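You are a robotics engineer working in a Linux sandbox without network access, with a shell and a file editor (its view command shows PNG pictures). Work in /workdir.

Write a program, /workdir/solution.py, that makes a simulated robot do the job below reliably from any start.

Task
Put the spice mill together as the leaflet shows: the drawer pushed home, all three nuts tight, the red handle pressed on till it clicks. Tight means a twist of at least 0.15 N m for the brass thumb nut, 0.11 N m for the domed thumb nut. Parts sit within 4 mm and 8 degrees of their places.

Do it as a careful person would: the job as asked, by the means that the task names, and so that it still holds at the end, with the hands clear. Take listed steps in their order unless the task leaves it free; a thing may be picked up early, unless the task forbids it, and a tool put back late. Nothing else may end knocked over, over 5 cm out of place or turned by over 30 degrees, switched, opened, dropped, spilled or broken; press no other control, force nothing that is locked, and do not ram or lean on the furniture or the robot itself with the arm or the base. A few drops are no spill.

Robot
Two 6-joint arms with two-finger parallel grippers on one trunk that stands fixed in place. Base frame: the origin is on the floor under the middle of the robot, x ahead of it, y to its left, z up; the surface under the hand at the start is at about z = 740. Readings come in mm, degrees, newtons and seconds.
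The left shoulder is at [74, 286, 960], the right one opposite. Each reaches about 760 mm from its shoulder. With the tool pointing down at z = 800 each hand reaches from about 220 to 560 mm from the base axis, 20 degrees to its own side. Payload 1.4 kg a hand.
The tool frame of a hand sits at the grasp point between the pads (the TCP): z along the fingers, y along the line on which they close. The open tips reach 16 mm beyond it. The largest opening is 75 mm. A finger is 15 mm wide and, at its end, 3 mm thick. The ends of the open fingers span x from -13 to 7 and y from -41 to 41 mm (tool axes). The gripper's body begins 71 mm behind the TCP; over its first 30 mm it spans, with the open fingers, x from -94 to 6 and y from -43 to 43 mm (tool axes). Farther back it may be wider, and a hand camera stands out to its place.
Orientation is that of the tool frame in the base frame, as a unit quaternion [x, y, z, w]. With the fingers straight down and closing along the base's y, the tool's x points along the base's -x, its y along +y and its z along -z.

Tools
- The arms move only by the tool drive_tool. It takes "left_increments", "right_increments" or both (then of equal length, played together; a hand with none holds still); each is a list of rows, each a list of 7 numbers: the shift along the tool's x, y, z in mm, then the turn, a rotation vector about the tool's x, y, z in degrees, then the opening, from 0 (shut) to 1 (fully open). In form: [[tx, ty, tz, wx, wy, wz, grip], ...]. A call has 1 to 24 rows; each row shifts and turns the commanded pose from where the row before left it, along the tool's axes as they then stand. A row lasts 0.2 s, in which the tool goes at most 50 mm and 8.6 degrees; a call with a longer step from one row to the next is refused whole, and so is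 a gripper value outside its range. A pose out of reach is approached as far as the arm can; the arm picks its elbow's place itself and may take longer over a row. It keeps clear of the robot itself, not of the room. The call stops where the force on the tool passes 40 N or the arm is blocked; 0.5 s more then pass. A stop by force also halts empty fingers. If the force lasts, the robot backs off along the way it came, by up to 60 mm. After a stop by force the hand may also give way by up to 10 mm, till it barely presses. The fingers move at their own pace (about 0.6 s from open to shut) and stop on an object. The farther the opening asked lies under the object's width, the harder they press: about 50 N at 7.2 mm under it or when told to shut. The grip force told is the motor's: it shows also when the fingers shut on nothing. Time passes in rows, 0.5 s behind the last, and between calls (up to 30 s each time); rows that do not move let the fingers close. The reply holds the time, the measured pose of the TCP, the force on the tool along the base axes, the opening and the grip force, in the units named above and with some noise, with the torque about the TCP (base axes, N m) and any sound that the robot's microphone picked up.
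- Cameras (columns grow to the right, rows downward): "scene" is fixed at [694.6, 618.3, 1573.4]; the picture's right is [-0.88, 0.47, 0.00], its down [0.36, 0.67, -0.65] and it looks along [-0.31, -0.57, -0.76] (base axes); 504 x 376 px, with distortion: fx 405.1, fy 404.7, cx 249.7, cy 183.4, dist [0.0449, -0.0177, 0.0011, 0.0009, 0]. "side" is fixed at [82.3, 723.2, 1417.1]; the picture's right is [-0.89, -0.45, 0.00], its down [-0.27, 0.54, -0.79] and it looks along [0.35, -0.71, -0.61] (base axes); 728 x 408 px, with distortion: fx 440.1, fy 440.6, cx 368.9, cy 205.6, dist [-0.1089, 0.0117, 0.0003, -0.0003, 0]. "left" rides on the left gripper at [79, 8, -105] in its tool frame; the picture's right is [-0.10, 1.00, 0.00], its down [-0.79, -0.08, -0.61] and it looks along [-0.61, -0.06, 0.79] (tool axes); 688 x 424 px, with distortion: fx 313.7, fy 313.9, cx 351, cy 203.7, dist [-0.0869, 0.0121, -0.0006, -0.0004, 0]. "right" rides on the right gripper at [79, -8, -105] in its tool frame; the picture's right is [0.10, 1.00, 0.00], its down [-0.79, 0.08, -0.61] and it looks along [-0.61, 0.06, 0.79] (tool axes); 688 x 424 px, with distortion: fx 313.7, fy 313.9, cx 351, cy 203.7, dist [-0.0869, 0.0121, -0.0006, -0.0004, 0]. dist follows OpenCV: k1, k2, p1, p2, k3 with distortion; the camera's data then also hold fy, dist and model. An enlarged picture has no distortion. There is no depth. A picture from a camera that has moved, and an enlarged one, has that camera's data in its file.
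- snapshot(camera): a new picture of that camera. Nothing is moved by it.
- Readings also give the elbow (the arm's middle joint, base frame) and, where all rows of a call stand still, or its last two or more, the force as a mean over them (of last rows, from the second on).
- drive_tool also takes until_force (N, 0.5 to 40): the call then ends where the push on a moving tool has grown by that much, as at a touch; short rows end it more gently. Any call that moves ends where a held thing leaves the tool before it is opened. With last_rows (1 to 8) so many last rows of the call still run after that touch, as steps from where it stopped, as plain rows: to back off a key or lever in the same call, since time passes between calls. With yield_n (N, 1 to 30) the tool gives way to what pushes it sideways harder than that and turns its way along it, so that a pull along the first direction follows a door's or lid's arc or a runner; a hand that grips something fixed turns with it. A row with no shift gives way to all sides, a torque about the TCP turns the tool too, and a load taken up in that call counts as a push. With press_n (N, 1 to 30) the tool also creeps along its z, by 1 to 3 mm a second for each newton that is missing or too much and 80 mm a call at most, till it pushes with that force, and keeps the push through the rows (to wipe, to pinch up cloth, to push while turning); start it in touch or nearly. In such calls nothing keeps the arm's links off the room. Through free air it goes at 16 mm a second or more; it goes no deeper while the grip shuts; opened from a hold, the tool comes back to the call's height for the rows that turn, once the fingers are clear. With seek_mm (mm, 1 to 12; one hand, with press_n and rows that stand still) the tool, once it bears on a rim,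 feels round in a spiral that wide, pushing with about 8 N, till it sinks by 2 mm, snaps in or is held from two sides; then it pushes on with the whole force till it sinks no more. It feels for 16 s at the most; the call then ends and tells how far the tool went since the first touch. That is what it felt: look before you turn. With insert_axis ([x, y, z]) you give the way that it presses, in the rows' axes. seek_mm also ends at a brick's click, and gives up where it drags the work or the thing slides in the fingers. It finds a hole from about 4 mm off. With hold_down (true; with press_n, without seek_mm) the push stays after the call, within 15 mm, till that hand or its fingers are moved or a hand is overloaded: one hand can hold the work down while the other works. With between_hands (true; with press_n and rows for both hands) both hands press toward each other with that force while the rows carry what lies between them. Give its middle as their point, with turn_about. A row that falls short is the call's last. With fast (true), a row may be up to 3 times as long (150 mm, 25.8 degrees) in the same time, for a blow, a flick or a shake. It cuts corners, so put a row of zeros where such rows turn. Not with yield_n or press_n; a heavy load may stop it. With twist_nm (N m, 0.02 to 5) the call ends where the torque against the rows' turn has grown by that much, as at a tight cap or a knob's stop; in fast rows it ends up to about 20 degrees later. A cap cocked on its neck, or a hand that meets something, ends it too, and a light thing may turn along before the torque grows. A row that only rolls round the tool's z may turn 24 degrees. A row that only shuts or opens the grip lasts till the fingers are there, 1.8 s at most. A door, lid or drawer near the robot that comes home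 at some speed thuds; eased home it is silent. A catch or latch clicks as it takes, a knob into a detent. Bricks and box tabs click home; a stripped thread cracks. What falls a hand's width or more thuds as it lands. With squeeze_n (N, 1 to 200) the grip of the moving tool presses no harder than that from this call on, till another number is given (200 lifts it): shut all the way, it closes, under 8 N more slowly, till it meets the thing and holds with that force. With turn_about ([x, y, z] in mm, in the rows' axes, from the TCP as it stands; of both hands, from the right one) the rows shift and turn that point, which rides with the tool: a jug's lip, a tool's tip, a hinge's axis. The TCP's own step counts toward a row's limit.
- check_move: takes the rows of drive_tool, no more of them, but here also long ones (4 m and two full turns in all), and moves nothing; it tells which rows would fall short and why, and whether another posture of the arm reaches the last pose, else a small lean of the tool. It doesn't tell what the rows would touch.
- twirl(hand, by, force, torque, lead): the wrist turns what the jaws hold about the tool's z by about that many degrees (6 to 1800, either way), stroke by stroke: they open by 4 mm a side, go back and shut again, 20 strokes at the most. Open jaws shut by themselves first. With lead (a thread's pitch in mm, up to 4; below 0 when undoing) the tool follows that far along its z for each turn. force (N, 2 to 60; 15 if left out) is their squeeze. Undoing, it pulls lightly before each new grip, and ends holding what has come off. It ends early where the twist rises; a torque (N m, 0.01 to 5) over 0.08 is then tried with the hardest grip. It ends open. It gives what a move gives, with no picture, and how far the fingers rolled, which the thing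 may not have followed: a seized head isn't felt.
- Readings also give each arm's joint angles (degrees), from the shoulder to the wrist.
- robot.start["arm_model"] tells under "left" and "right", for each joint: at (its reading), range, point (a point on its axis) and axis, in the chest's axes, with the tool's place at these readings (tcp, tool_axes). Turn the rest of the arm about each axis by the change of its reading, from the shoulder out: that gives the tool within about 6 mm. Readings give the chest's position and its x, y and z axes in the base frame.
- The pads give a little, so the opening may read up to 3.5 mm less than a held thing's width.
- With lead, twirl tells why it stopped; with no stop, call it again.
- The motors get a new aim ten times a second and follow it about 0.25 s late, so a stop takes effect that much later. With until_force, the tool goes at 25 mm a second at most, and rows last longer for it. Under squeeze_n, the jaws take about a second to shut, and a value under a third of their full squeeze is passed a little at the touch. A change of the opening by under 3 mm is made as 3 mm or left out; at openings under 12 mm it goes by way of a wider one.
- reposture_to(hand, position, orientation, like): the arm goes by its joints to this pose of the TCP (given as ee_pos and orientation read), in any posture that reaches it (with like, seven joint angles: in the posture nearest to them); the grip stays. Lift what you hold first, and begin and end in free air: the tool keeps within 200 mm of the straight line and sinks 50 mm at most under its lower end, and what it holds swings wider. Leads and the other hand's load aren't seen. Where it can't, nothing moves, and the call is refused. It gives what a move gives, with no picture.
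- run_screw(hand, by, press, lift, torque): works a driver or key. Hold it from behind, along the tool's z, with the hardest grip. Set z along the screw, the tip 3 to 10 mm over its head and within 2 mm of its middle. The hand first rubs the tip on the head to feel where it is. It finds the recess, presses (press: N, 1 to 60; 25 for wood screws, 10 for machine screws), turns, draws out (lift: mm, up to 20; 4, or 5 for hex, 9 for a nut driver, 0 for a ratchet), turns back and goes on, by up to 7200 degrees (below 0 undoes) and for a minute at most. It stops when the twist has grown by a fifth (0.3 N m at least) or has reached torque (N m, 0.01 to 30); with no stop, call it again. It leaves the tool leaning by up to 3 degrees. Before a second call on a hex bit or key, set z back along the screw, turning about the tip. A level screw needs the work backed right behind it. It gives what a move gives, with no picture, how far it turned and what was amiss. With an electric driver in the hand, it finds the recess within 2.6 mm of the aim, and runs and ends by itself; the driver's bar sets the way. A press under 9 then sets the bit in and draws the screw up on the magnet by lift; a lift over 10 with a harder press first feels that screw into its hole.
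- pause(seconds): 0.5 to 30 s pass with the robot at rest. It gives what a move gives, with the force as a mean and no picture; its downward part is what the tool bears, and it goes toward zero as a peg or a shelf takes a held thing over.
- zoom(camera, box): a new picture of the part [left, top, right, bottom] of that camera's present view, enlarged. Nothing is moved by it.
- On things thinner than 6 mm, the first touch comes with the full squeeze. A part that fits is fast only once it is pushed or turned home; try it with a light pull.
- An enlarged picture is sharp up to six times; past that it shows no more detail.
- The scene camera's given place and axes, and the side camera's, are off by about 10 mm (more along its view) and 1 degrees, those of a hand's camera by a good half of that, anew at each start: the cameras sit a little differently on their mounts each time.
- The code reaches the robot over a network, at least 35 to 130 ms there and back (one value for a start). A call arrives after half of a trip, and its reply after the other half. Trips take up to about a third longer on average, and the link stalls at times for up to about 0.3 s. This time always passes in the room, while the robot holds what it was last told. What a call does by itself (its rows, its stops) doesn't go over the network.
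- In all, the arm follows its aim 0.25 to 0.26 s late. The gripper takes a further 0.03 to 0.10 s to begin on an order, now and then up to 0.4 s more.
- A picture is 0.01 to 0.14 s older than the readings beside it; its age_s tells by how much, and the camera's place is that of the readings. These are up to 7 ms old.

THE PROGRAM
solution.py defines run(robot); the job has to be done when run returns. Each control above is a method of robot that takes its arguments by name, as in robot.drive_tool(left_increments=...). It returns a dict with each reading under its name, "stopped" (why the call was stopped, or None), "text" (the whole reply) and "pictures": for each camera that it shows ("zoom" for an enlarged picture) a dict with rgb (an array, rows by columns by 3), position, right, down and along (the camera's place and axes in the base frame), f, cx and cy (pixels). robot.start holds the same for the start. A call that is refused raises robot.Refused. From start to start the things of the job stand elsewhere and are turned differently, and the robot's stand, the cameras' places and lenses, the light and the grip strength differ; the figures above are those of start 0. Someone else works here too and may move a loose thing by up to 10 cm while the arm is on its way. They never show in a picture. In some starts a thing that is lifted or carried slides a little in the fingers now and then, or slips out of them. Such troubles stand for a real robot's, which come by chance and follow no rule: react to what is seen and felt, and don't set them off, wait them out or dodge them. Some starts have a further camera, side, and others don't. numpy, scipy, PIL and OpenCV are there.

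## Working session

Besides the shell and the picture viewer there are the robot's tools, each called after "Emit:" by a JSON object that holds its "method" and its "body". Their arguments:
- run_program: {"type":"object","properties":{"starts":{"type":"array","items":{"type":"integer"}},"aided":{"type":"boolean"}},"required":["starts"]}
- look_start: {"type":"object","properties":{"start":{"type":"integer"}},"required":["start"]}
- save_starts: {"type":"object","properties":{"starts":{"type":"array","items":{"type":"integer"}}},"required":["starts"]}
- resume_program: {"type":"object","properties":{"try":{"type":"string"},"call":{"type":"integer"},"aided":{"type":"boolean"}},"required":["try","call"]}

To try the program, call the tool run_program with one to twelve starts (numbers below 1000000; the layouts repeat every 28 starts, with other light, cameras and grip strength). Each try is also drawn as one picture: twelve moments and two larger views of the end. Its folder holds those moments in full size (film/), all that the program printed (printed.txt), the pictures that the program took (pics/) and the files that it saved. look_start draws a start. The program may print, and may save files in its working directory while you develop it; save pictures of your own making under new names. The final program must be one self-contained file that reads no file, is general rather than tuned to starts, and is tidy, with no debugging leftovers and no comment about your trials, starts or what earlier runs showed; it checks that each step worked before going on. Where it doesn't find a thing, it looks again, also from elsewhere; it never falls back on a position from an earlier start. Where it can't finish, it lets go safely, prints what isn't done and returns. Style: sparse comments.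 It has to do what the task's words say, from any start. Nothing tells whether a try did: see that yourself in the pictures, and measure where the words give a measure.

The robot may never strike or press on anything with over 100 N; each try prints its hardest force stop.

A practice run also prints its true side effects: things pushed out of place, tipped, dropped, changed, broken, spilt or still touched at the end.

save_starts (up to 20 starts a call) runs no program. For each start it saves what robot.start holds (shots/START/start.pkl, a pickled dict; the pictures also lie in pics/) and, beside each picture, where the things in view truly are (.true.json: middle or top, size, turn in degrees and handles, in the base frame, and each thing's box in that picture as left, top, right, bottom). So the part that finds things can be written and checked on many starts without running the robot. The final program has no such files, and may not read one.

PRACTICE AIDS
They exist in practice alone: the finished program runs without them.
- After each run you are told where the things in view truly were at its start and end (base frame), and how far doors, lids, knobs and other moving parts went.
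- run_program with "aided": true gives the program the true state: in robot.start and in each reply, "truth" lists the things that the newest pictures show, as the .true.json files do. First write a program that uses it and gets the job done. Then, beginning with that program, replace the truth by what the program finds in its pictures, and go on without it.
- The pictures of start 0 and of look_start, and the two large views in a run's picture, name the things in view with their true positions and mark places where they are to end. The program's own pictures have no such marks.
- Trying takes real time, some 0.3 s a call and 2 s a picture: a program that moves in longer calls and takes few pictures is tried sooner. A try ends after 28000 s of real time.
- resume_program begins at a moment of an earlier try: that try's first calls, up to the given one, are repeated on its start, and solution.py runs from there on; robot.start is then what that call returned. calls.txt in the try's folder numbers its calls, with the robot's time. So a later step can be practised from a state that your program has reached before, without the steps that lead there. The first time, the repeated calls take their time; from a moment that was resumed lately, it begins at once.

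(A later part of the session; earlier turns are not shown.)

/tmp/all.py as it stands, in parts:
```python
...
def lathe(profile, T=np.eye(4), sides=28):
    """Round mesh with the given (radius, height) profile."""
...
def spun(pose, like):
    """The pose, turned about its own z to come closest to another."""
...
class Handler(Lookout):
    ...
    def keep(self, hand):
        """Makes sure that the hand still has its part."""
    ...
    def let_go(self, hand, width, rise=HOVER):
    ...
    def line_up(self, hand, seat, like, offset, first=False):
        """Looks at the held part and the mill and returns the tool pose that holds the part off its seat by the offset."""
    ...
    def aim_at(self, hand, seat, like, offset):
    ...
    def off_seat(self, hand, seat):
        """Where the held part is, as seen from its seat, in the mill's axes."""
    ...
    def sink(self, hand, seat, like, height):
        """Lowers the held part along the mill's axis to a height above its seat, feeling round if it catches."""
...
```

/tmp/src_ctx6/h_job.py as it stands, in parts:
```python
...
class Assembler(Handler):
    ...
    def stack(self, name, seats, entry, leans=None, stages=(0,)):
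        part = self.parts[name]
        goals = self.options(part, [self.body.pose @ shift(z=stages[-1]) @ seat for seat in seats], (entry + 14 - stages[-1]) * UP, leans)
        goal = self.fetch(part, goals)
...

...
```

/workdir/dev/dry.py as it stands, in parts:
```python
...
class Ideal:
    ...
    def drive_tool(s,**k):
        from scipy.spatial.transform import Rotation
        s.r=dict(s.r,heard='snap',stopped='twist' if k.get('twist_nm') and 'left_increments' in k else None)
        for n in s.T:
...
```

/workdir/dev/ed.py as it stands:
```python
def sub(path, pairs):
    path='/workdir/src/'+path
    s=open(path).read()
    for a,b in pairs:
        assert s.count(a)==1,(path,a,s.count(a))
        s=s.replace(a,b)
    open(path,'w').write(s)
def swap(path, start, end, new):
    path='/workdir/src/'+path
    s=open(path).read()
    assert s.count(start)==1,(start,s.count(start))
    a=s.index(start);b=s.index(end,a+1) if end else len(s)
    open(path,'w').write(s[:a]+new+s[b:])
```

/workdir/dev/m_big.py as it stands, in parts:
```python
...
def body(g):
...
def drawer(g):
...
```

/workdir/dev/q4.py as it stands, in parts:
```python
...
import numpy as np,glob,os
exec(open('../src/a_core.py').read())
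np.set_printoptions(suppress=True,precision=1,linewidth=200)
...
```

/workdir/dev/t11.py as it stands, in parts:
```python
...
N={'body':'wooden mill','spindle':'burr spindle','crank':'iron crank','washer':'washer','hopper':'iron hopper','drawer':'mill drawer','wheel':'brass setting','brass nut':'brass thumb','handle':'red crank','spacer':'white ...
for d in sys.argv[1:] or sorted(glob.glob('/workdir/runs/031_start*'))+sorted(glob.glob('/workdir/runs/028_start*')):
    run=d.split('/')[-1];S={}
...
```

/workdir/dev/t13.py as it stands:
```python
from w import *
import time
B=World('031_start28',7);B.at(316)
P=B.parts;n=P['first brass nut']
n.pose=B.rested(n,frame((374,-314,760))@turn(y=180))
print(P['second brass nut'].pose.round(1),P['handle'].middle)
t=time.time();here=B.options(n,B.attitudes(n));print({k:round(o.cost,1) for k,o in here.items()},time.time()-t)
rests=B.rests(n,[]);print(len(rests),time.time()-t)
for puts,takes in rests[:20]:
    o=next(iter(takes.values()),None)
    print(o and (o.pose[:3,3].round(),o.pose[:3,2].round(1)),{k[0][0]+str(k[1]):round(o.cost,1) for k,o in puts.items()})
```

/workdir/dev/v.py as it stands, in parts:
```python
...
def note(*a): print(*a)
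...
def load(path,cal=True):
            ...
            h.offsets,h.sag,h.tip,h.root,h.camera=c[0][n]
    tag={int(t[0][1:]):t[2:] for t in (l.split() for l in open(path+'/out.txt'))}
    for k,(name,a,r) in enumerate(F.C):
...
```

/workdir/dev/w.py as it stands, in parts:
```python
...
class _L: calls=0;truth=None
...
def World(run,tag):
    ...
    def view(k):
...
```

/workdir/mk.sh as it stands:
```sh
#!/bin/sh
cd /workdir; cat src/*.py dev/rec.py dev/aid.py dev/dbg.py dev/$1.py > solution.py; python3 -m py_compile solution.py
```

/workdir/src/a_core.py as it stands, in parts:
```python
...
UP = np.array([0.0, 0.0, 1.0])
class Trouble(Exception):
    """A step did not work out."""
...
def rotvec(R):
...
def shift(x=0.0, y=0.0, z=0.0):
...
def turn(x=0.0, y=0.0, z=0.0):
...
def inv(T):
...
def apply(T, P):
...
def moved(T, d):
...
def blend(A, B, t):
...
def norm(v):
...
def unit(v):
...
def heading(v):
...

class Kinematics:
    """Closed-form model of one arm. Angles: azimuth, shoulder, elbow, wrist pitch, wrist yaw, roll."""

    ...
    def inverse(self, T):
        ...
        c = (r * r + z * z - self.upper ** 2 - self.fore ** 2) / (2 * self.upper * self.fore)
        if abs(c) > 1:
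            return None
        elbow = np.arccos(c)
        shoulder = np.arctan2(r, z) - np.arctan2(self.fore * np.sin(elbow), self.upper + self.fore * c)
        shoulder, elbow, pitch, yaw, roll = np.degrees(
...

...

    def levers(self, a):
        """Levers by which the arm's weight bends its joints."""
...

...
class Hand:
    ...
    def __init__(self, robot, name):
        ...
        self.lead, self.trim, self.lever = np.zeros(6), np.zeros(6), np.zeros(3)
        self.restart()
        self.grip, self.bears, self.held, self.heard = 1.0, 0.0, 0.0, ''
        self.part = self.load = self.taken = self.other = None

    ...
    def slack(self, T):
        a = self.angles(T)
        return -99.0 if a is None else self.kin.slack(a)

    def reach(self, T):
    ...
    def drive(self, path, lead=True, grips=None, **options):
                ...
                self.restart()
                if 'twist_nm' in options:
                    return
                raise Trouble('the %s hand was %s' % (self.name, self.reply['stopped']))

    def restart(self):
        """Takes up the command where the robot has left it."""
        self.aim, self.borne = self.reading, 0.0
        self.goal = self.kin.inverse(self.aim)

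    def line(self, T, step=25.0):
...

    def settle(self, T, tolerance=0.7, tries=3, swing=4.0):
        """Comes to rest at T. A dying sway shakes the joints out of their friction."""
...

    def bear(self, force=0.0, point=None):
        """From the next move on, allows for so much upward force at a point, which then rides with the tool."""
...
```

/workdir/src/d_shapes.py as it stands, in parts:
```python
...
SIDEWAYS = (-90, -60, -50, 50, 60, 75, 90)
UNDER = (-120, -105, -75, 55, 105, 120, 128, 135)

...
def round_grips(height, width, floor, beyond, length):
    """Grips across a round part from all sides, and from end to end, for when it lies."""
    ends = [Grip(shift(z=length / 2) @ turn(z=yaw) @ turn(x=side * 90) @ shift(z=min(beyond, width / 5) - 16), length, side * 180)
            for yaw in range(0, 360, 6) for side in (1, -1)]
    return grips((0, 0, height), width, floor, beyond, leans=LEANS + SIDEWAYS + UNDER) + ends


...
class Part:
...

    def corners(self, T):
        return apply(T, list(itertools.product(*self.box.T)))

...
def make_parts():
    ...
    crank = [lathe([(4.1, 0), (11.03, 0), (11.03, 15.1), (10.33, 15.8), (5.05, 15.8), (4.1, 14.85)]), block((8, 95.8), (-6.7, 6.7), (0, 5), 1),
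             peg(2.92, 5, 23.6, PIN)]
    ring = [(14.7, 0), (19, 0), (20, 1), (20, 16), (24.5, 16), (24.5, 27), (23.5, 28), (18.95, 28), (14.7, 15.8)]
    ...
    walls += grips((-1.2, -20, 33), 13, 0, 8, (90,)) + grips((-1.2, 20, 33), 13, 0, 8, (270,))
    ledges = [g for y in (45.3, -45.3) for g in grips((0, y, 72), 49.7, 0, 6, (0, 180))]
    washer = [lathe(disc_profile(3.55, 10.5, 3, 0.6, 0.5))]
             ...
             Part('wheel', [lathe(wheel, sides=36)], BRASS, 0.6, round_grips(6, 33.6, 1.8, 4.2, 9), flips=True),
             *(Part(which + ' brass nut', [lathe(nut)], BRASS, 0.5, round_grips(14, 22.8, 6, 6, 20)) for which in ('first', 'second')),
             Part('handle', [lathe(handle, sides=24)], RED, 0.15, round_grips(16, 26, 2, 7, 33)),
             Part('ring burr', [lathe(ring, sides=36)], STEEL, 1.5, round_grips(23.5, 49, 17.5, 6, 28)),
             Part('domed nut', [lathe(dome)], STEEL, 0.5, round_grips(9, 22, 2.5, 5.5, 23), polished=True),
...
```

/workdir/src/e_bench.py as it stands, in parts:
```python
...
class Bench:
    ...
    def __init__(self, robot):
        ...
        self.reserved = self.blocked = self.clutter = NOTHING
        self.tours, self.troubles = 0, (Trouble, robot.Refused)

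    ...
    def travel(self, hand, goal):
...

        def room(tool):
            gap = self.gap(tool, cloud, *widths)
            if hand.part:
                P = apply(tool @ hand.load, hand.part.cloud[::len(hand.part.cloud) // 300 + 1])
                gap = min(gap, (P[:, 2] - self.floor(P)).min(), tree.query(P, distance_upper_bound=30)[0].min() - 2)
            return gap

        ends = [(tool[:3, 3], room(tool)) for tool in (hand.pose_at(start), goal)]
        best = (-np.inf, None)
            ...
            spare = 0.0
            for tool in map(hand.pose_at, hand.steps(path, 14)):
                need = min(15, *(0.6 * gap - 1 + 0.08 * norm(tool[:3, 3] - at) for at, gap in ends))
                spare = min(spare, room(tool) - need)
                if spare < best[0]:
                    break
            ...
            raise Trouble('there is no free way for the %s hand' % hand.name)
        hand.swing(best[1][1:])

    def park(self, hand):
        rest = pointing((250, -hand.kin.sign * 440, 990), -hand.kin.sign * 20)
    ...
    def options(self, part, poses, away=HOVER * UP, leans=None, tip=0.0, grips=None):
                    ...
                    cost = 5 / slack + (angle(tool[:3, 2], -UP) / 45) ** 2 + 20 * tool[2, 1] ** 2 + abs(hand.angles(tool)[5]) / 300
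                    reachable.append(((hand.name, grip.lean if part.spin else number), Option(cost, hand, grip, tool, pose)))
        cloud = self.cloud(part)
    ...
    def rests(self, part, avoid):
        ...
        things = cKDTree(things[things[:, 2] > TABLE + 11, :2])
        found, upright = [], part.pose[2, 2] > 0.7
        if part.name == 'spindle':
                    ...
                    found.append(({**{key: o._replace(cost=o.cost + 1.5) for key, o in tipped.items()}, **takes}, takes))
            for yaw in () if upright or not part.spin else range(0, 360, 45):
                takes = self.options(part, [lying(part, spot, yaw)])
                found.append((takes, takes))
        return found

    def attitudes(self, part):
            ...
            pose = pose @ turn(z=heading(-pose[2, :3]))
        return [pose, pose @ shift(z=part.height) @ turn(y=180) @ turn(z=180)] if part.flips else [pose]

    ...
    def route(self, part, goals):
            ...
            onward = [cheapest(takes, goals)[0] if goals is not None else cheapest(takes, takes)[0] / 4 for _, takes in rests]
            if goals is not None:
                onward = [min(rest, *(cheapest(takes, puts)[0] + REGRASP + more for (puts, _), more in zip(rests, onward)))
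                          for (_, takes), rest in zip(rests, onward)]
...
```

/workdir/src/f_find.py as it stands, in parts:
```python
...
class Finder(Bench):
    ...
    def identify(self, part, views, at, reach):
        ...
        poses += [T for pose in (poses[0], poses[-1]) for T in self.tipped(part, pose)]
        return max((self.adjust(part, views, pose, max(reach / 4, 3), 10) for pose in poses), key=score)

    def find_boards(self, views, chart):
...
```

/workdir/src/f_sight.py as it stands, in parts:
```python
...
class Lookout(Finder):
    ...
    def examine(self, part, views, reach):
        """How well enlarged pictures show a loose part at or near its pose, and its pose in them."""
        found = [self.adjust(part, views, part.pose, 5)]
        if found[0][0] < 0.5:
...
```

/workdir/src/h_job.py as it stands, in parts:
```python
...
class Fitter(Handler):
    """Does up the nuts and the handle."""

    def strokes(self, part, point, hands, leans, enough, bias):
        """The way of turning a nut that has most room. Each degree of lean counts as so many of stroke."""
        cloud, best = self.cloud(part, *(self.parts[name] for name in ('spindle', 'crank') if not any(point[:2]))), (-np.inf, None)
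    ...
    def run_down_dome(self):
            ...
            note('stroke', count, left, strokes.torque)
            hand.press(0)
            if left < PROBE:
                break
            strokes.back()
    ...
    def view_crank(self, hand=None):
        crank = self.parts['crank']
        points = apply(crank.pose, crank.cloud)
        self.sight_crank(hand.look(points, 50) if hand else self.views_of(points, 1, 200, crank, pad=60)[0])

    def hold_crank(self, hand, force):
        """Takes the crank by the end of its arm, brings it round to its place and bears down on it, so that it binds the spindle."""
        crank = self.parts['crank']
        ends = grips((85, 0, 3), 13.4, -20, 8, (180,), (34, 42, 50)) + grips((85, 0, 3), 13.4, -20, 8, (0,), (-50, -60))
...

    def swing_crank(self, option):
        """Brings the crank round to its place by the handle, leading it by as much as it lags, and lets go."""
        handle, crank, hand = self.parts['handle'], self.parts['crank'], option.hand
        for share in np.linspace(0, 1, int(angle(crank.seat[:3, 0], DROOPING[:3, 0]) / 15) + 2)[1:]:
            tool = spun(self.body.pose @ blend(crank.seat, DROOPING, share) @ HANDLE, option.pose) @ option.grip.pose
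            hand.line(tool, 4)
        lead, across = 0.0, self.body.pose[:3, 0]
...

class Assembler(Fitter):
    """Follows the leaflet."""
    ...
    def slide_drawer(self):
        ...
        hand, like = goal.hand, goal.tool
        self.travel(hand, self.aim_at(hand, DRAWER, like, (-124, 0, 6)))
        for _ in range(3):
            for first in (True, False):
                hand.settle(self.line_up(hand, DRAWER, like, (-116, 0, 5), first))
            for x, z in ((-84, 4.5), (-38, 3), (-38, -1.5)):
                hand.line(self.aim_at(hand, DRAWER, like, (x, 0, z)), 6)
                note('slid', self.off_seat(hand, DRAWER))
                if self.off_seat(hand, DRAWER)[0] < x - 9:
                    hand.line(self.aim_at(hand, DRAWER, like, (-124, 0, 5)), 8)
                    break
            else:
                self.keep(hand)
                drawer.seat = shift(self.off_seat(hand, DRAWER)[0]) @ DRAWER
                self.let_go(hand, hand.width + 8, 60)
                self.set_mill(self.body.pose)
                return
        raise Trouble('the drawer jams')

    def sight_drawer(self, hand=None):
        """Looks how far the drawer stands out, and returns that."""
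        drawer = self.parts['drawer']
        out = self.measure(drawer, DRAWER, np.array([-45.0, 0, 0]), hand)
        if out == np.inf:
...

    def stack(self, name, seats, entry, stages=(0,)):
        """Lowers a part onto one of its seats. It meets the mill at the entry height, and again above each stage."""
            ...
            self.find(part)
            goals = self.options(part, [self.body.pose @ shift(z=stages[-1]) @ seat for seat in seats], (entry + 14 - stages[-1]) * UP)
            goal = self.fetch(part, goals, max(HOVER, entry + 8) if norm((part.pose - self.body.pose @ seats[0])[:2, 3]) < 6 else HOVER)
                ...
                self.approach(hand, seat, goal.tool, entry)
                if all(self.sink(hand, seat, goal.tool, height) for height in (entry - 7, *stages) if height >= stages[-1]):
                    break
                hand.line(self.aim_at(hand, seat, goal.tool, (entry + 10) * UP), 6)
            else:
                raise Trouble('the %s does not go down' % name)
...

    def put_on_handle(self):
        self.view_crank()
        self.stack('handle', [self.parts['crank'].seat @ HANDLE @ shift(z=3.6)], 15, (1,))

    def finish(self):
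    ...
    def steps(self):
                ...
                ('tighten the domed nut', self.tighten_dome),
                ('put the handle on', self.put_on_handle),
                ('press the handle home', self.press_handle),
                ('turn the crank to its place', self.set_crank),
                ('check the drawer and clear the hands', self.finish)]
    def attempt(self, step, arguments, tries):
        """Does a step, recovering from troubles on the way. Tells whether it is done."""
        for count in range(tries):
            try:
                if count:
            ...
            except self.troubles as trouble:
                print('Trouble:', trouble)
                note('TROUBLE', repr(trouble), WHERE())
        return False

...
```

```bash
cd /workdir/dev; cat > e1.py <<'E'
from ed import *
sub('a_core.py',[
("""class Kinematics:
""","""OUTPOSTS = np.array([*itertools.product((-94, 7), (-45, 45), (-120, -59)), (84, 0, -117), (0, 30, 16), (0, -30, 16)])  # of a hand


class Kinematics:
"""),
("""        if abs(c) > 1:
            return None
        elbow = np.arccos(c)
""","""        if abs(c) > 1.02:
            return None
        c = min(max(c, -1), 1)
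        elbow = np.arccos(c)
"""),
("""    def levers(self, a):""","""    def clearance(self, a):
        \"\"\"Room between the hand and the robot's own shelf and the arm's foot.\"\"\"
        x, y, z = apply(self.forward(a), OUTPOSTS).T
        shelf = np.maximum(np.maximum(x - 175, z - 870), np.abs(y) - 450)
        return min(shelf.min(), np.maximum(np.hypot(x - self.base[0], y - self.base[1]) - 75, z - 1070).min())

    def levers(self, a):"""),
("""        self.restart()
        self.grip, self.bears""","""        self.restart()
        self.adrift = False
        self.grip, self.bears"""),
("""        return -99.0 if a is None else self.kin.slack(a)
""","""        slack = -99.0 if a is None else self.kin.slack(a)
        return slack if slack < 0 else min(slack, self.kin.slack(a + self.offsets) + 1, self.kin.clearance(a) / 3 - 2)
"""),
("""                if 'twist_nm' in options:
                    return
                raise Trouble('the %s hand was %s' % (self.name, self.reply['stopped']))
""","""                if 'torque' in self.reply['stopped']:
                    return
                raise Trouble('the %s hand was %s' % (self.name, self.reply['stopped']))
            if 'out of reach' in self.reply['text']:
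                self.restart()
                raise Trouble('the %s hand fell short' % self.name)
"""),
("""        self.aim, self.borne = self.reading, 0.0
        self.goal = self.kin.inverse(self.aim)
""","""        self.aim, self.borne, self.adrift = self.reading, 0.0, True
        self.goal = self.kin.inverse(self.aim)

    def regain(self):
        \"\"\"After a stop the command is known only roughly. The arm shows it when it comes to rest in free air.\"\"\"
        if self.adrift:
            self.sway(self.goal, 4.0)
            self.aim, self.adrift = self.kin.forward(self.kin.inverse(self.reading) - self.give(self.goal)), False
            note('regain', (self.reading - self.kin.forward(self.goal))[:3, 3])
            self.drive([self.goal] * 2)
"""),
])
swap('a_core.py',"    def settle(self","    def bear(",'''    def sway(self, a, swing):
        """Ends at some joint angles with a dying sway, which shakes the joints out of their friction."""
        T = self.pose_at(a)
        outwards = unit((T[:3, 3] - self.kin.base) * (1, 1, 0))
        way = self.reach(moved(T, outwards * -1.1 + np.cross(UP, outwards) * 0.8 - UP * 0.3)) - self.reach(T)
        self.drive([a - way * swing * k for k in (1, -0.82, 0.67, -0.55, 0.42, -0.32, 0.25, -0.15, 0.07, 0)], False)

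    def settle(self, T, tolerance=0.7, tries=3, swing=4.0):
        """Comes to rest at T."""
        for _ in range(tries):
            if norm(T[:3, 3] - self.pose[:3, 3]) < tolerance and norm(rotvec(inv(T) @ self.pose)) < 1:
                break
            self.sway(self.reach(T), swing)
            self.trim = np.clip(self.trim + 0.6 * (self.kin.inverse(self.reading) - self.goal), -1.5, 1.5)

''')
sub('d_shapes.py',[
("UNDER = (-120, -105, -75, 55, 105, 120, 128, 135)","UNDER = (-105, -75, 55, 105, 120, 128, 135)"),
("width, length, side * 180)" if 0 else "length, side * 180)","length, side * 270)"),
("""    return grips((0, 0, height), width, floor, beyond, leans=LEANS + SIDEWAYS + UNDER) + ends
""","""    return grips((0, 0, height), width, floor, beyond, leans=LEANS + SIDEWAYS + UNDER + (-120,)) + ends


def head_grips(width, length):
    \"\"\"Grips across a round part that stands on its head.\"\"\"
    return [Grip(shift(z=length) @ turn(y=180) @ pose, width, lean - 180)
            for pose, _, lean in grips((0, 0, 8), width, 1.8, 5, leans=(0, 18, 34, 42, 46, 50, 55))]
"""),
("grips((0, y, 72), 49.7,","grips((0, y, 72), 51.5,"),
("round_grips(14, 22.8, 6, 6, 20))","round_grips(14, 22.8, 6, 6, 20) + head_grips(22.8, 20))"),
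("""             *(Part(which + ' brass nut', [lathe(nut)], BRASS, 0.5, round_grips(14, 22.8, 6, 6, 20) + head_grips(22.8, 20)) for which in ('first', 'second')),""",
"""             *(Part(which + ' brass nut', [lathe(nut)], BRASS, 0.5, round_grips(14, 22.8, 6, 6, 20) + head_grips(22.8, 20))
               for which in ('first', 'second')),"""),
("round_grips(23.5, 49, 17.5, 6, 28))","round_grips(23.5, 49, 17.5, 6, 28) + head_grips(49, 28))"),
("peg(2.92, 5, 23.6, PIN)","peg(2.92, 5, 22.6, PIN)"),
("""    def corners(self, T):
""","""    def reversed(self, T):
        \"\"\"A pose, turned end for end.\"\"\"
        return T @ shift(z=self.height) @ turn(x=180)

    def corners(self, T):
"""),
])
sub('e_bench.py',[
("""        self.tours, self.troubles = 0, (Trouble, robot.Refused)""","""        self.shunned, self.tours, self.troubles = [], 0, (Trouble, robot.Refused)"""),
("""        def room(tool):
            gap = self.gap(tool, cloud, *widths)
""","""        def room(a):
            tool = hand.pose_at(a)
            gap = min(self.gap(tool, cloud, *widths), hand.kin.clearance(a))
"""),
("""            return gap

        ends = [(tool[:3, 3], room(tool)) for tool in (hand.pose_at(start), goal)]""","""            return tool[:3, 3], gap

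        ends = [room(start), room(end)]"""),
("""            for tool in map(hand.pose_at, hand.steps(path, 14)):
                need = min(15, *(0.6 * gap - 1 + 0.08 * norm(tool[:3, 3] - at) for at, gap in ends))
                spare = min(spare, room(tool) - need)
""","""            for here, free in map(room, hand.steps(path, 14)):
                spare = min(spare, free - min(15, *(0.6 * gap - 1 + 0.08 * norm(here - at) for at, gap in ends)))
"""),
("""        hand.swing(best[1][1:])
""","""        hand.swing(best[1][1:])
        hand.regain()
"""),
("""                    reachable.append(""","""                    cost += sum(1.5 for T in self.shunned if norm((T - tool)[:3, 3]) < 80 and norm(rotvec(inv(T) @ tool)) < 20)
                    reachable.append("""),
("[pose, pose @ shift(z=part.height) @ turn(y=180) @ turn(z=180)]","[pose, part.reversed(pose)]"),
])
sub('f_find.py',[
("""        return max((self.adjust(part, views, pose, max(reach / 4, 3), 10) for pose in poses), key=score)
""","""        return self.either_way(part, views, max((self.adjust(part, views, pose, max(reach / 4, 3), 10) for pose in poses), key=score))

    def either_way(self, part, views, found):
        \"\"\"A lying part fits fairly well the wrong way round too. Returns the better of the two fits.\"\"\"
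        if part.spin and not part.flips and abs(found[1][2, 2]) < 0.7 and found[0] > 0.2:
            other = self.adjust(part, views, part.reversed(found[1]), 3)
            note('either way', part.name, found[0], other[0])
            return max(found, other, key=score)
        return found
"""),
])
sub('f_sight.py',[("found = [self.adjust(part, views, part.pose, 5)]","found = [self.either_way(part, views, self.adjust(part, views, part.pose, 5))]")])
E
python3 e1.py; export OMP_NUM_THREADS=1; cat > t14.py <<'E'
# both ways round for lying handle and dome in the close-ups
from w import *
import v as _v,re;_v.note=lambda *a:0
for d in sorted(glob.glob('/workdir/runs/031_start*')+glob.glob('/workdir/runs/028_start*')):
    run=d.split('/')[-1];L=[]
    for l in open(d+'/out.txt'):
        m=re.match(r'\[(\d+) \S+ examine (handle|domed nut) \[(.*?)\] \[(.*?)\] \[.*\] (\S+)',l)
        if m and abs(float(m[5]))<.7 and max(map(float,m[3].split()))>.3: L.append((int(m[1]),m[2],np.array(m[4].split(),float),m[3]))
    if not L: continue
    B=World(run,0)
    for p in B.parts.values(): p.pose=None
    for k,n,at,s in L[:4]:
        try: V=B.view(k)
        except Exception as e: print(run,k,'x');continue
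        p=B.parts[n];at[2]=740
        f=max((B.adjust(p,[V],B.rested(p,lying(p,at,y)),3,10) for y in range(0,360,30)),key=score)
        o=B.adjust(p,[V],p.reversed(f[1]),3);b=B.adjust(p,[V],p.reversed(o[1]),3)
        t=[t for t in V.truth or [] if t['name'].startswith(n[:3].replace('han','red'))]
        print(run,k,n,s,'best %.2f other %.2f back %.2f'%(f[0],o[0],b[0]),'heading',round(heading(f[1][:3,2])),[(x['yaw'],x['tilt']) for x in t],flush=True)
E
python3 t14.py
```

```text
028_start1 1152 handle 0.82 best 0.84 other 0.31 back 0.86 heading 132 [(45.0, 90)]
031_start28 86 handle 0.78 best 0.78 other 0.38 back 0.79 heading -129 [(-166.0, 90)]
031_start31 799 handle 0.52 best 0.78 other 0.53 back 0.78 heading 1 [(92.0, 90)]
031_start31 850 handle 0.64 best 0.63 other 0.27 back 0.66 heading -121 [(155.0, 90)]
031_start32 101 handle 0.83 best 0.83 other 0.40 back 0.84 heading 44 [(106.0, 90)]
031_start34 60 domed nut 0.12 0.44 best 0.01 other 0.03 back 0.00 heading 130 [(32.0, 0)]
031_start35 63 handle 0.83 best 0.83 other 0.47 back 0.83 heading 70 [(71.0, 90)]
031_start35 735 handle 0.83 best 0.83 other 0.42 back 0.83 heading 90 [(-178.0, 90)]
031_start35 750 handle 0.76 best 0.77 other 0.40 back 0.80 heading 134 [(-134.0, 90)]
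031_start35 829 handle 0.72 best 0.69 other 0.42 back 0.73 heading 135 [(-133.0, 90)]
031_start36 85 handle 0.7 best 0.70 other 0.31 back 0.73 heading -89 [(171.0, 87)]
031_start37 760 handle 0.5 best 0.67 other 0.55 back 0.68 heading 29 [(118.0, 90)]
031_start38 53 domed nut 0.37 0.27 best 0.07 other 0.05 back 0.06 heading 93 [(-81.0, 0)]
031_start40 846 handle 0.53 best 0.72 other 0.54 back 0.72 heading 8 [(-82.0, 90)]
031_start40 918 handle 0.51 best 0.71 other 0.52 back 0.71 heading 10 [(-80.0, 90)]
031_start40 920 handle 0.53 best 0.72 other 0.54 back 0.72 heading 10 [(-80.0, 90)]
```

```bash
cd /workdir/dev; cat > e2.py <<'E'
from ed import *
sub('e_bench.py',[
("""            for yaw in () if upright or not part.spin else range(0, 360, 45):
                takes = self.options(part, [lying(part, spot, yaw)])
                found.append((takes, takes))
""","""            poses = [] if upright or not part.spin else [lying(part, spot, yaw) for yaw in range(0, 360, 45)]
            for pose in poses + [part.reversed(standing(spot))] * int(part.pose[2, 2] < -0.7):
                found.append((self.options(part, [pose]),) * 2)
"""),
("found, upright = [], part.pose[2, 2] > 0.7","found, upright = [], max(pose[2, 2] for pose in self.attitudes(part)) > 0.7"),
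("""            if goals is not None:
                onward = [min(""","""            for _ in range(2 * (goals is not None)):
                onward = [min("""),
("""[part.reversed(standing(spot))] * int(part.pose[2, 2] < -0.7)""","""[part.reversed(standing(spot))] * (bool(poses) and int(part.pose[2, 2] < -0.7))"""),
])
swap('h_job.py',"        self.travel(hand, self.aim_at(hand, DRAWER, like, (-124, 0, 6)))","    def sight_drawer",'''        self.travel(hand, self.aim_at(hand, DRAWER, like, (-124, 0, 6)))
        for _ in range(3):
            for x, first in ((-114, True), (-108, False)):
                hand.settle(self.line_up(hand, DRAWER, like, (x, 0, 4), first))
            if (any(self.lead_drawer(hand, like, way) > -95.5 for way in ENTRIES)
                    and self.lead_drawer(hand, like, ((-80, 0, 0), (-38, 0, 1), (-38, 0, -1.5))) > -47):
                self.keep(hand)
                drawer.seat = shift(self.off_seat(hand, DRAWER)[0]) @ DRAWER
                self.let_go(hand, hand.width + 8, 60)
                self.set_mill(self.body.pose)
                return
            self.lead_drawer(hand, like, ((-104, 0, 1), (-124, 0, 5)))
        raise Trouble('the drawer jams')

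    def lead_drawer(self, hand, like, way):
        """Moves the held drawer along a way, given as seen from its seat. Returns how far it has got."""
        for offset in way:
            hand.line(self.aim_at(hand, DRAWER, like, offset), 2 if offset[0] < -85 else 5)
            note('slid', offset, self.off_seat(hand, DRAWER))
        return self.off_seat(hand, DRAWER)[0]

''')
sub('h_job.py',[
("""class Assembler(Fitter):""","""# Ways for the drawer's nose: down the mill's face into the opening, and to and fro across it.
ENTRIES = (((-96, 0, 4), (-90, 0, -3)), ((-90, 6, -1), (-90, -6, -1), (-89, 0, -1)))


class Assembler(Fitter):"""),
("""    def stack(self, name, seats, entry, stages=(0,)):""","""    def stack(self, name, seats, entry, stages=(0,), leans=None):"""),
("""(entry + 14 - stages[-1]) * UP)""","""(entry + 14 - stages[-1]) * UP, leans)"""),
("""                if all(self.sink(hand, seat, goal.tool, height) for height in (entry - 7, *stages) if height >= stages[-1]):
                    break
                hand.line(self.aim_at(hand, seat, goal.tool, (entry + 10) * UP), 6)
""","""                down = all(self.sink(hand, seat, goal.tool, height) for height in (entry - 7, *stages) if height >= stages[-1])
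                if name == 'handle':
                    seat = self.handle_seat(hand)
                off = self.off_seat(hand, seat)
                if down and norm(off[:2]) < 5.5:
                    break
                hand.line(self.aim_at(hand, seat, goal.tool, (*off[:2], entry + 10)), 6)
"""),
("""    def put_on_handle(self):
        self.view_crank()
        self.stack('handle', [self.parts['crank'].seat @ HANDLE @ shift(z=3.6)], 15, (1,))
""","""    def handle_seat(self, hand=None):
        \"\"\"Looks where the crank's pin is and returns the place at which the handle rests on it before it is pressed.\"\"\"
        self.view_crank(hand)
        return self.parts['crank'].seat @ HANDLE @ shift(z=3.6)

    def fit_handle(self):
        self.stack('handle', [self.handle_seat()], 15, (1,), (-60, -50, *LEANS[:6]))
        if not self.clicked:
            self.press_handle()
"""),
("""                ('put the handle on', self.put_on_handle),
                ('press the handle home', self.press_handle),
""","""                ('press the handle on', self.fit_handle),
"""),
("""        for count in range(tries):
            try:""","""        self.shunned = []
        for count in range(tries):
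            try:"""),
("""                print('Trouble:', trouble)
""","""                print('Trouble:', trouble)
                self.shunned += [hand.pose for hand in self.hands]
"""),
("""    \"\"\"Does up the nuts and the handle.\"\"\"
""","""    \"\"\"Does up the nuts and the handle.\"\"\"

    clicked = False
"""),
("""                hand.press(0)
                self.swing_crank(option)
""","""                self.clicked = True
                hand.press(0)
                self.swing_crank(option, 3)
"""),
("""    def swing_crank(self, option):
        \"\"\"Brings the crank round to its place by the handle, leading it by as much as it lags, and lets go.\"\"\"
        handle, crank, hand = self.parts['handle'], self.parts['crank'], option.hand
        for share in np.linspace(0, 1, int(angle(crank.seat[:3, 0], DROOPING[:3, 0]) / 15) + 2)[1:]:
            tool = spun(self.body.pose @ blend(crank.seat, DROOPING, share) @ HANDLE, option.pose) @ option.grip.pose
""","""    def crank_astray(self):
        return wrap(heading(self.parts['crank'].seat[:3, 0]) + 90)

    def swing_crank(self, option, spring):
        \"\"\"Brings the crank round by the handle, past its place by as many degrees as it will spring back, and lets go.\"\"\"
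        handle, crank, hand = self.parts['handle'], self.parts['crank'], option.hand
        goal = turn(z=-spring * np.clip(self.crank_astray(), -1, 1)) @ DROOPING
        for share in np.linspace(0, 1, int(abs(self.crank_astray()) / 15) + 2)[1:]:
            tool = spun(self.body.pose @ blend(crank.seat, goal, share) @ HANDLE, option.pose) @ option.grip.pose
"""),
("""        crank = self.parts['crank']
        for allowed in (1.7, 1.7, 2.5, 5):
            self.view_crank()
            if abs(heading(crank.seat[:3, 0]) + 90) < allowed:
                return
            self.swing_crank(self.take_handle())
""","""        spring, side = 3.0, 0
        for allowed in (1.5, 1.5, 1.5, 2, 2.5, 6):
            self.view_crank()
            astray = self.crank_astray()
            if abs(astray) < allowed:
                return
            spring, side = np.clip(spring + 0.8 * side * astray, 0, 9), np.sign(astray)
            self.swing_crank(self.take_handle(), spring)
"""),
])
E
python3 e2.py; cd ..; ./mk.sh full; cd dev; python3 - <<'E'
import json,glob
for s in sorted(int(d.split('/')[-1]) for d in glob.glob('/workdir/shots/*')):
    T={t['name']:t['tilt'] for f in glob.glob(f'/workdir/shots/{s}/pics/*.true.json') for t in json.load(open(f))['things']}
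    print(s,{k[:8]:v for k,v in T.items() if v>4 and 'leaf' not in k},end='; ')
E
export OMP_NUM_THREADS=1; python3 t13.py | head -6| cut -c1-330 | sed 's/np.float64//g'
```

```text
0 {'ring bur': 16, 'domed th': 90, 'red cran': 90}; 1 {'red cran': 90}; 2 {'red cran': 90}; 3 {'ring bur': 18, 'red cran': 90}; 4 {'brass se': 18, 'red cran': 90}; 5 {'red cran': 90}; 6 {'red cran': 90}; 7 {'red cran': 90}; 8 {'red cran': 87}; 9 {'ring bur': 17, 'red cran': 90}; 10 {'white sp': 180, 'red cran': 90}; 11 {'red cran': 90}; 12 {'red cran': 90}; 13 {'red cran': 90}; [[  -1.     0.     0.   388.3]
 [   0.     1.     0.  -261.1]
 [  -0.     0.    -1.   770.9]
 [   0.     0.     0.     1. ]] [ 416.33 -329.19  763.06]
{('right', -180): (0.6), ('right', -162): (0.8), ('right', -146): (1.3), ('right', -138): (1.6), ('right', -134): (1.8), ('right', -130): (2.2)} 0.35918641090393066
60 14.017272710800171
```

```bash
cd /workdir/dev; export OMP_NUM_THREADS=1; (python3 dry.py 0 4 > /tmp/d0.txt 2>&1 &) ; python3 dry.py 8 6 2>&1 | cut -c1-170; sleep 20; cut -c1-170 /tmp/d0.txt
```

```text
start 8
  route spacer right 10 0.9 0.6 False [ 487.  -417.5  750. ] 1.0
  route first brass nut left 0 0.9 0.6 False [382.  212.5 750. ] 1.0
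  route handle right 270 0.9 0.6 False [ 487.  -329.   763.1] 0.0
  strokes right 18 160 220
  strokes right 18 136 220
  strokes right 0 148 220
  hold 34 1.4
  strokes left 42 -64 60
Trouble: the left hand was twist
  TROUBLE Trouble('the left hand was twist') drive:325 < tighten_dome:1923 < attempt:2233
  hold -50 2.3
  strokes left 42 -64 60
Trouble: the left hand was twist
  TROUBLE Trouble('the left hand was twist') drive:325 < tighten_dome:1923 < attempt:2233
  hold 34 3.0
  strokes left 42 -64 60
Trouble: the left hand was twist
  TROUBLE Trouble('the left hand was twist') drive:325 < tighten_dome:1923 < attempt:2233
  hold -50 3.8
  strokes left 42 -64 60
Trouble: the left hand was twist
  TROUBLE Trouble('the left hand was twist') drive:325 < tighten_dome:1923 < attempt:2233
  hold 34 4.5
  strokes left 42 -64 60
Trouble: the left hand was twist
  TROUBLE Trouble('the left hand was twist') drive:325 < tighten_dome:1923 < attempt:2233
  hold -50 5.3
  strokes left 42 -64 60
Trouble: the left hand was twist
  TROUBLE Trouble('the left hand was twist') drive:325 < tighten_dome:1923 < attempt:2233
  hold 34 6.0
  strokes left 42 -64 60
Trouble: the left hand was twist
  TROUBLE Trouble('the left hand was twist') drive:325 < tighten_dome:1923 < attempt:2233
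Not done: tighten the domed nut; press the handle on; turn the crank to its place; check the drawer and clear the hands
  robot time 1309, pictures 61, cpu 51 [351.95 -66.96 740.  ] 0
start 6
  route domed nut right 0 0.8 0.6 False [ 414. -390.  750.] 1.0
  strokes right 18 152 220
  strokes right 0 68 172
  strokes right 0 140 220
  hold 34 1.6
  strokes left 42 -52 60
Trouble: the left hand was twist
  TROUBLE Trouble('the left hand was twist') drive:325 < tighten_dome:1923 < attempt:2233
  hold -50 2.3
  strokes left 42 -52 60
Trouble: the left hand was twist
  TROUBLE Trouble('the left hand was twist') drive:325 < tighten_dome:1923 < attempt:2233
  hold 34 3.3
  strokes left 42 -52 60
Trouble: the left hand was twist
  TROUBLE Trouble('the left hand was twist') drive:325 < tighten_dome:1923 < attempt:2233
  hold -50 3.8
  strokes left 42 -52 60
Trouble: the left hand was twist
  TROUBLE Trouble('the left hand was twist') drive:325 < tighten_dome:1923 < attempt:2233
  hold 34 4.8
  strokes left 42 -52 60
Trouble: the left hand was twist
  TROUBLE Trouble('the left hand was twist') drive:325 < tighten_dome:1923 < attempt:2233
  hold -50 5.3
  strokes left 42 -52 60
Trouble: the left hand was twist
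  TROUBLE Trouble('the left hand was twist') drive:325 < tighten_dome:1923 < attempt:2233
  hold 34 6.3
  strokes left 42 -52 60
Trouble: the left hand was twist
  TROUBLE Trouble('the left hand was twist') drive:325 < tighten_dome:1923 < attempt:2233
Not done: tighten the domed nut; press the handle on; turn the crank to its place; check the drawer and clear the hands
  robot time 1253, pictures 60, cpu 27 [ 319.05 -159.57  740.  ] 6
```

```bash
cd /workdir/dev; export OMP_NUM_THREADS=1; sed -i "s/stopped='twist'/stopped='torque'/" dry.py; sleep 30; grep -v -E 'twist|hold|left 42' /tmp/d0.txt | cut -c1-170; python3 dry.py 6 2>&1 | cut -c1-170; cd ..; ./mk.sh full; cat dev/full.py
```

```text
start 0
  route first brass nut right 0 0.7 0.6 False [ 374. -405.  750.] 1.0
  route handle right -270 0.9 0.6 False [ 374.  -283.5  763.1] 0.0
  route drawer right 0 0.8 0.7 False [ 347.1 -118.7  740. ] 1.0
  strokes right 0 164 140
  strokes right 0 64 160
  strokes right 0 144 220
Not done: tighten the domed nut; press the handle on; turn the crank to its place; check the drawer and clear the hands
  robot time 1314, pictures 63, cpu 59 [368.92 -89.37 740.  ] 0
start 4
  route domed nut right 10 0.6 0.6 False [ 468.5 -383.5  750. ] 1.0
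  route ring burr right 0 0.7 0.6 False [ 408.5 -413.5  750. ] 1.0
  route handle right -90 1.2 0.6 False [ 440.  -353.5  763.1] 0.0
  route first brass nut right -10 1.4 0.6 False [ 348.5 -218.5  750. ] 1.0
  strokes right 0 172 144
  strokes right 0 64 156
  strokes right 0 148 220
Not done: tighten the domed nut; press the handle on; turn the crank to its place; check the drawer and clear the hands
  robot time 1350, pictures 64, cpu 62 [347.64 -67.28 740.  ] 0
start 6
  route domed nut right 0 0.8 0.6 False [ 414. -390.  750.] 1.0
  strokes right 18 152 220
  strokes right 0 68 172
  strokes right 0 140 220
  hold 34 1.6
  strokes left 42 -52 60
  route handle right -270 0.7 0.7 False [ 485.7 -258.3  753.1] 0.0
The mill is put together.
  robot time 1000, pictures 52, cpu 52 [ 319.05 -159.57  740.  ] 6
def run(robot):
    _pk.dump(dict(robot.start),open('start.pkl','wb'))
    robot=_LOG[1]=Recorder(robot)
    try: Assembler(robot).work()
    except Exception: note(_tb.format_exc());print('CRASH')
```

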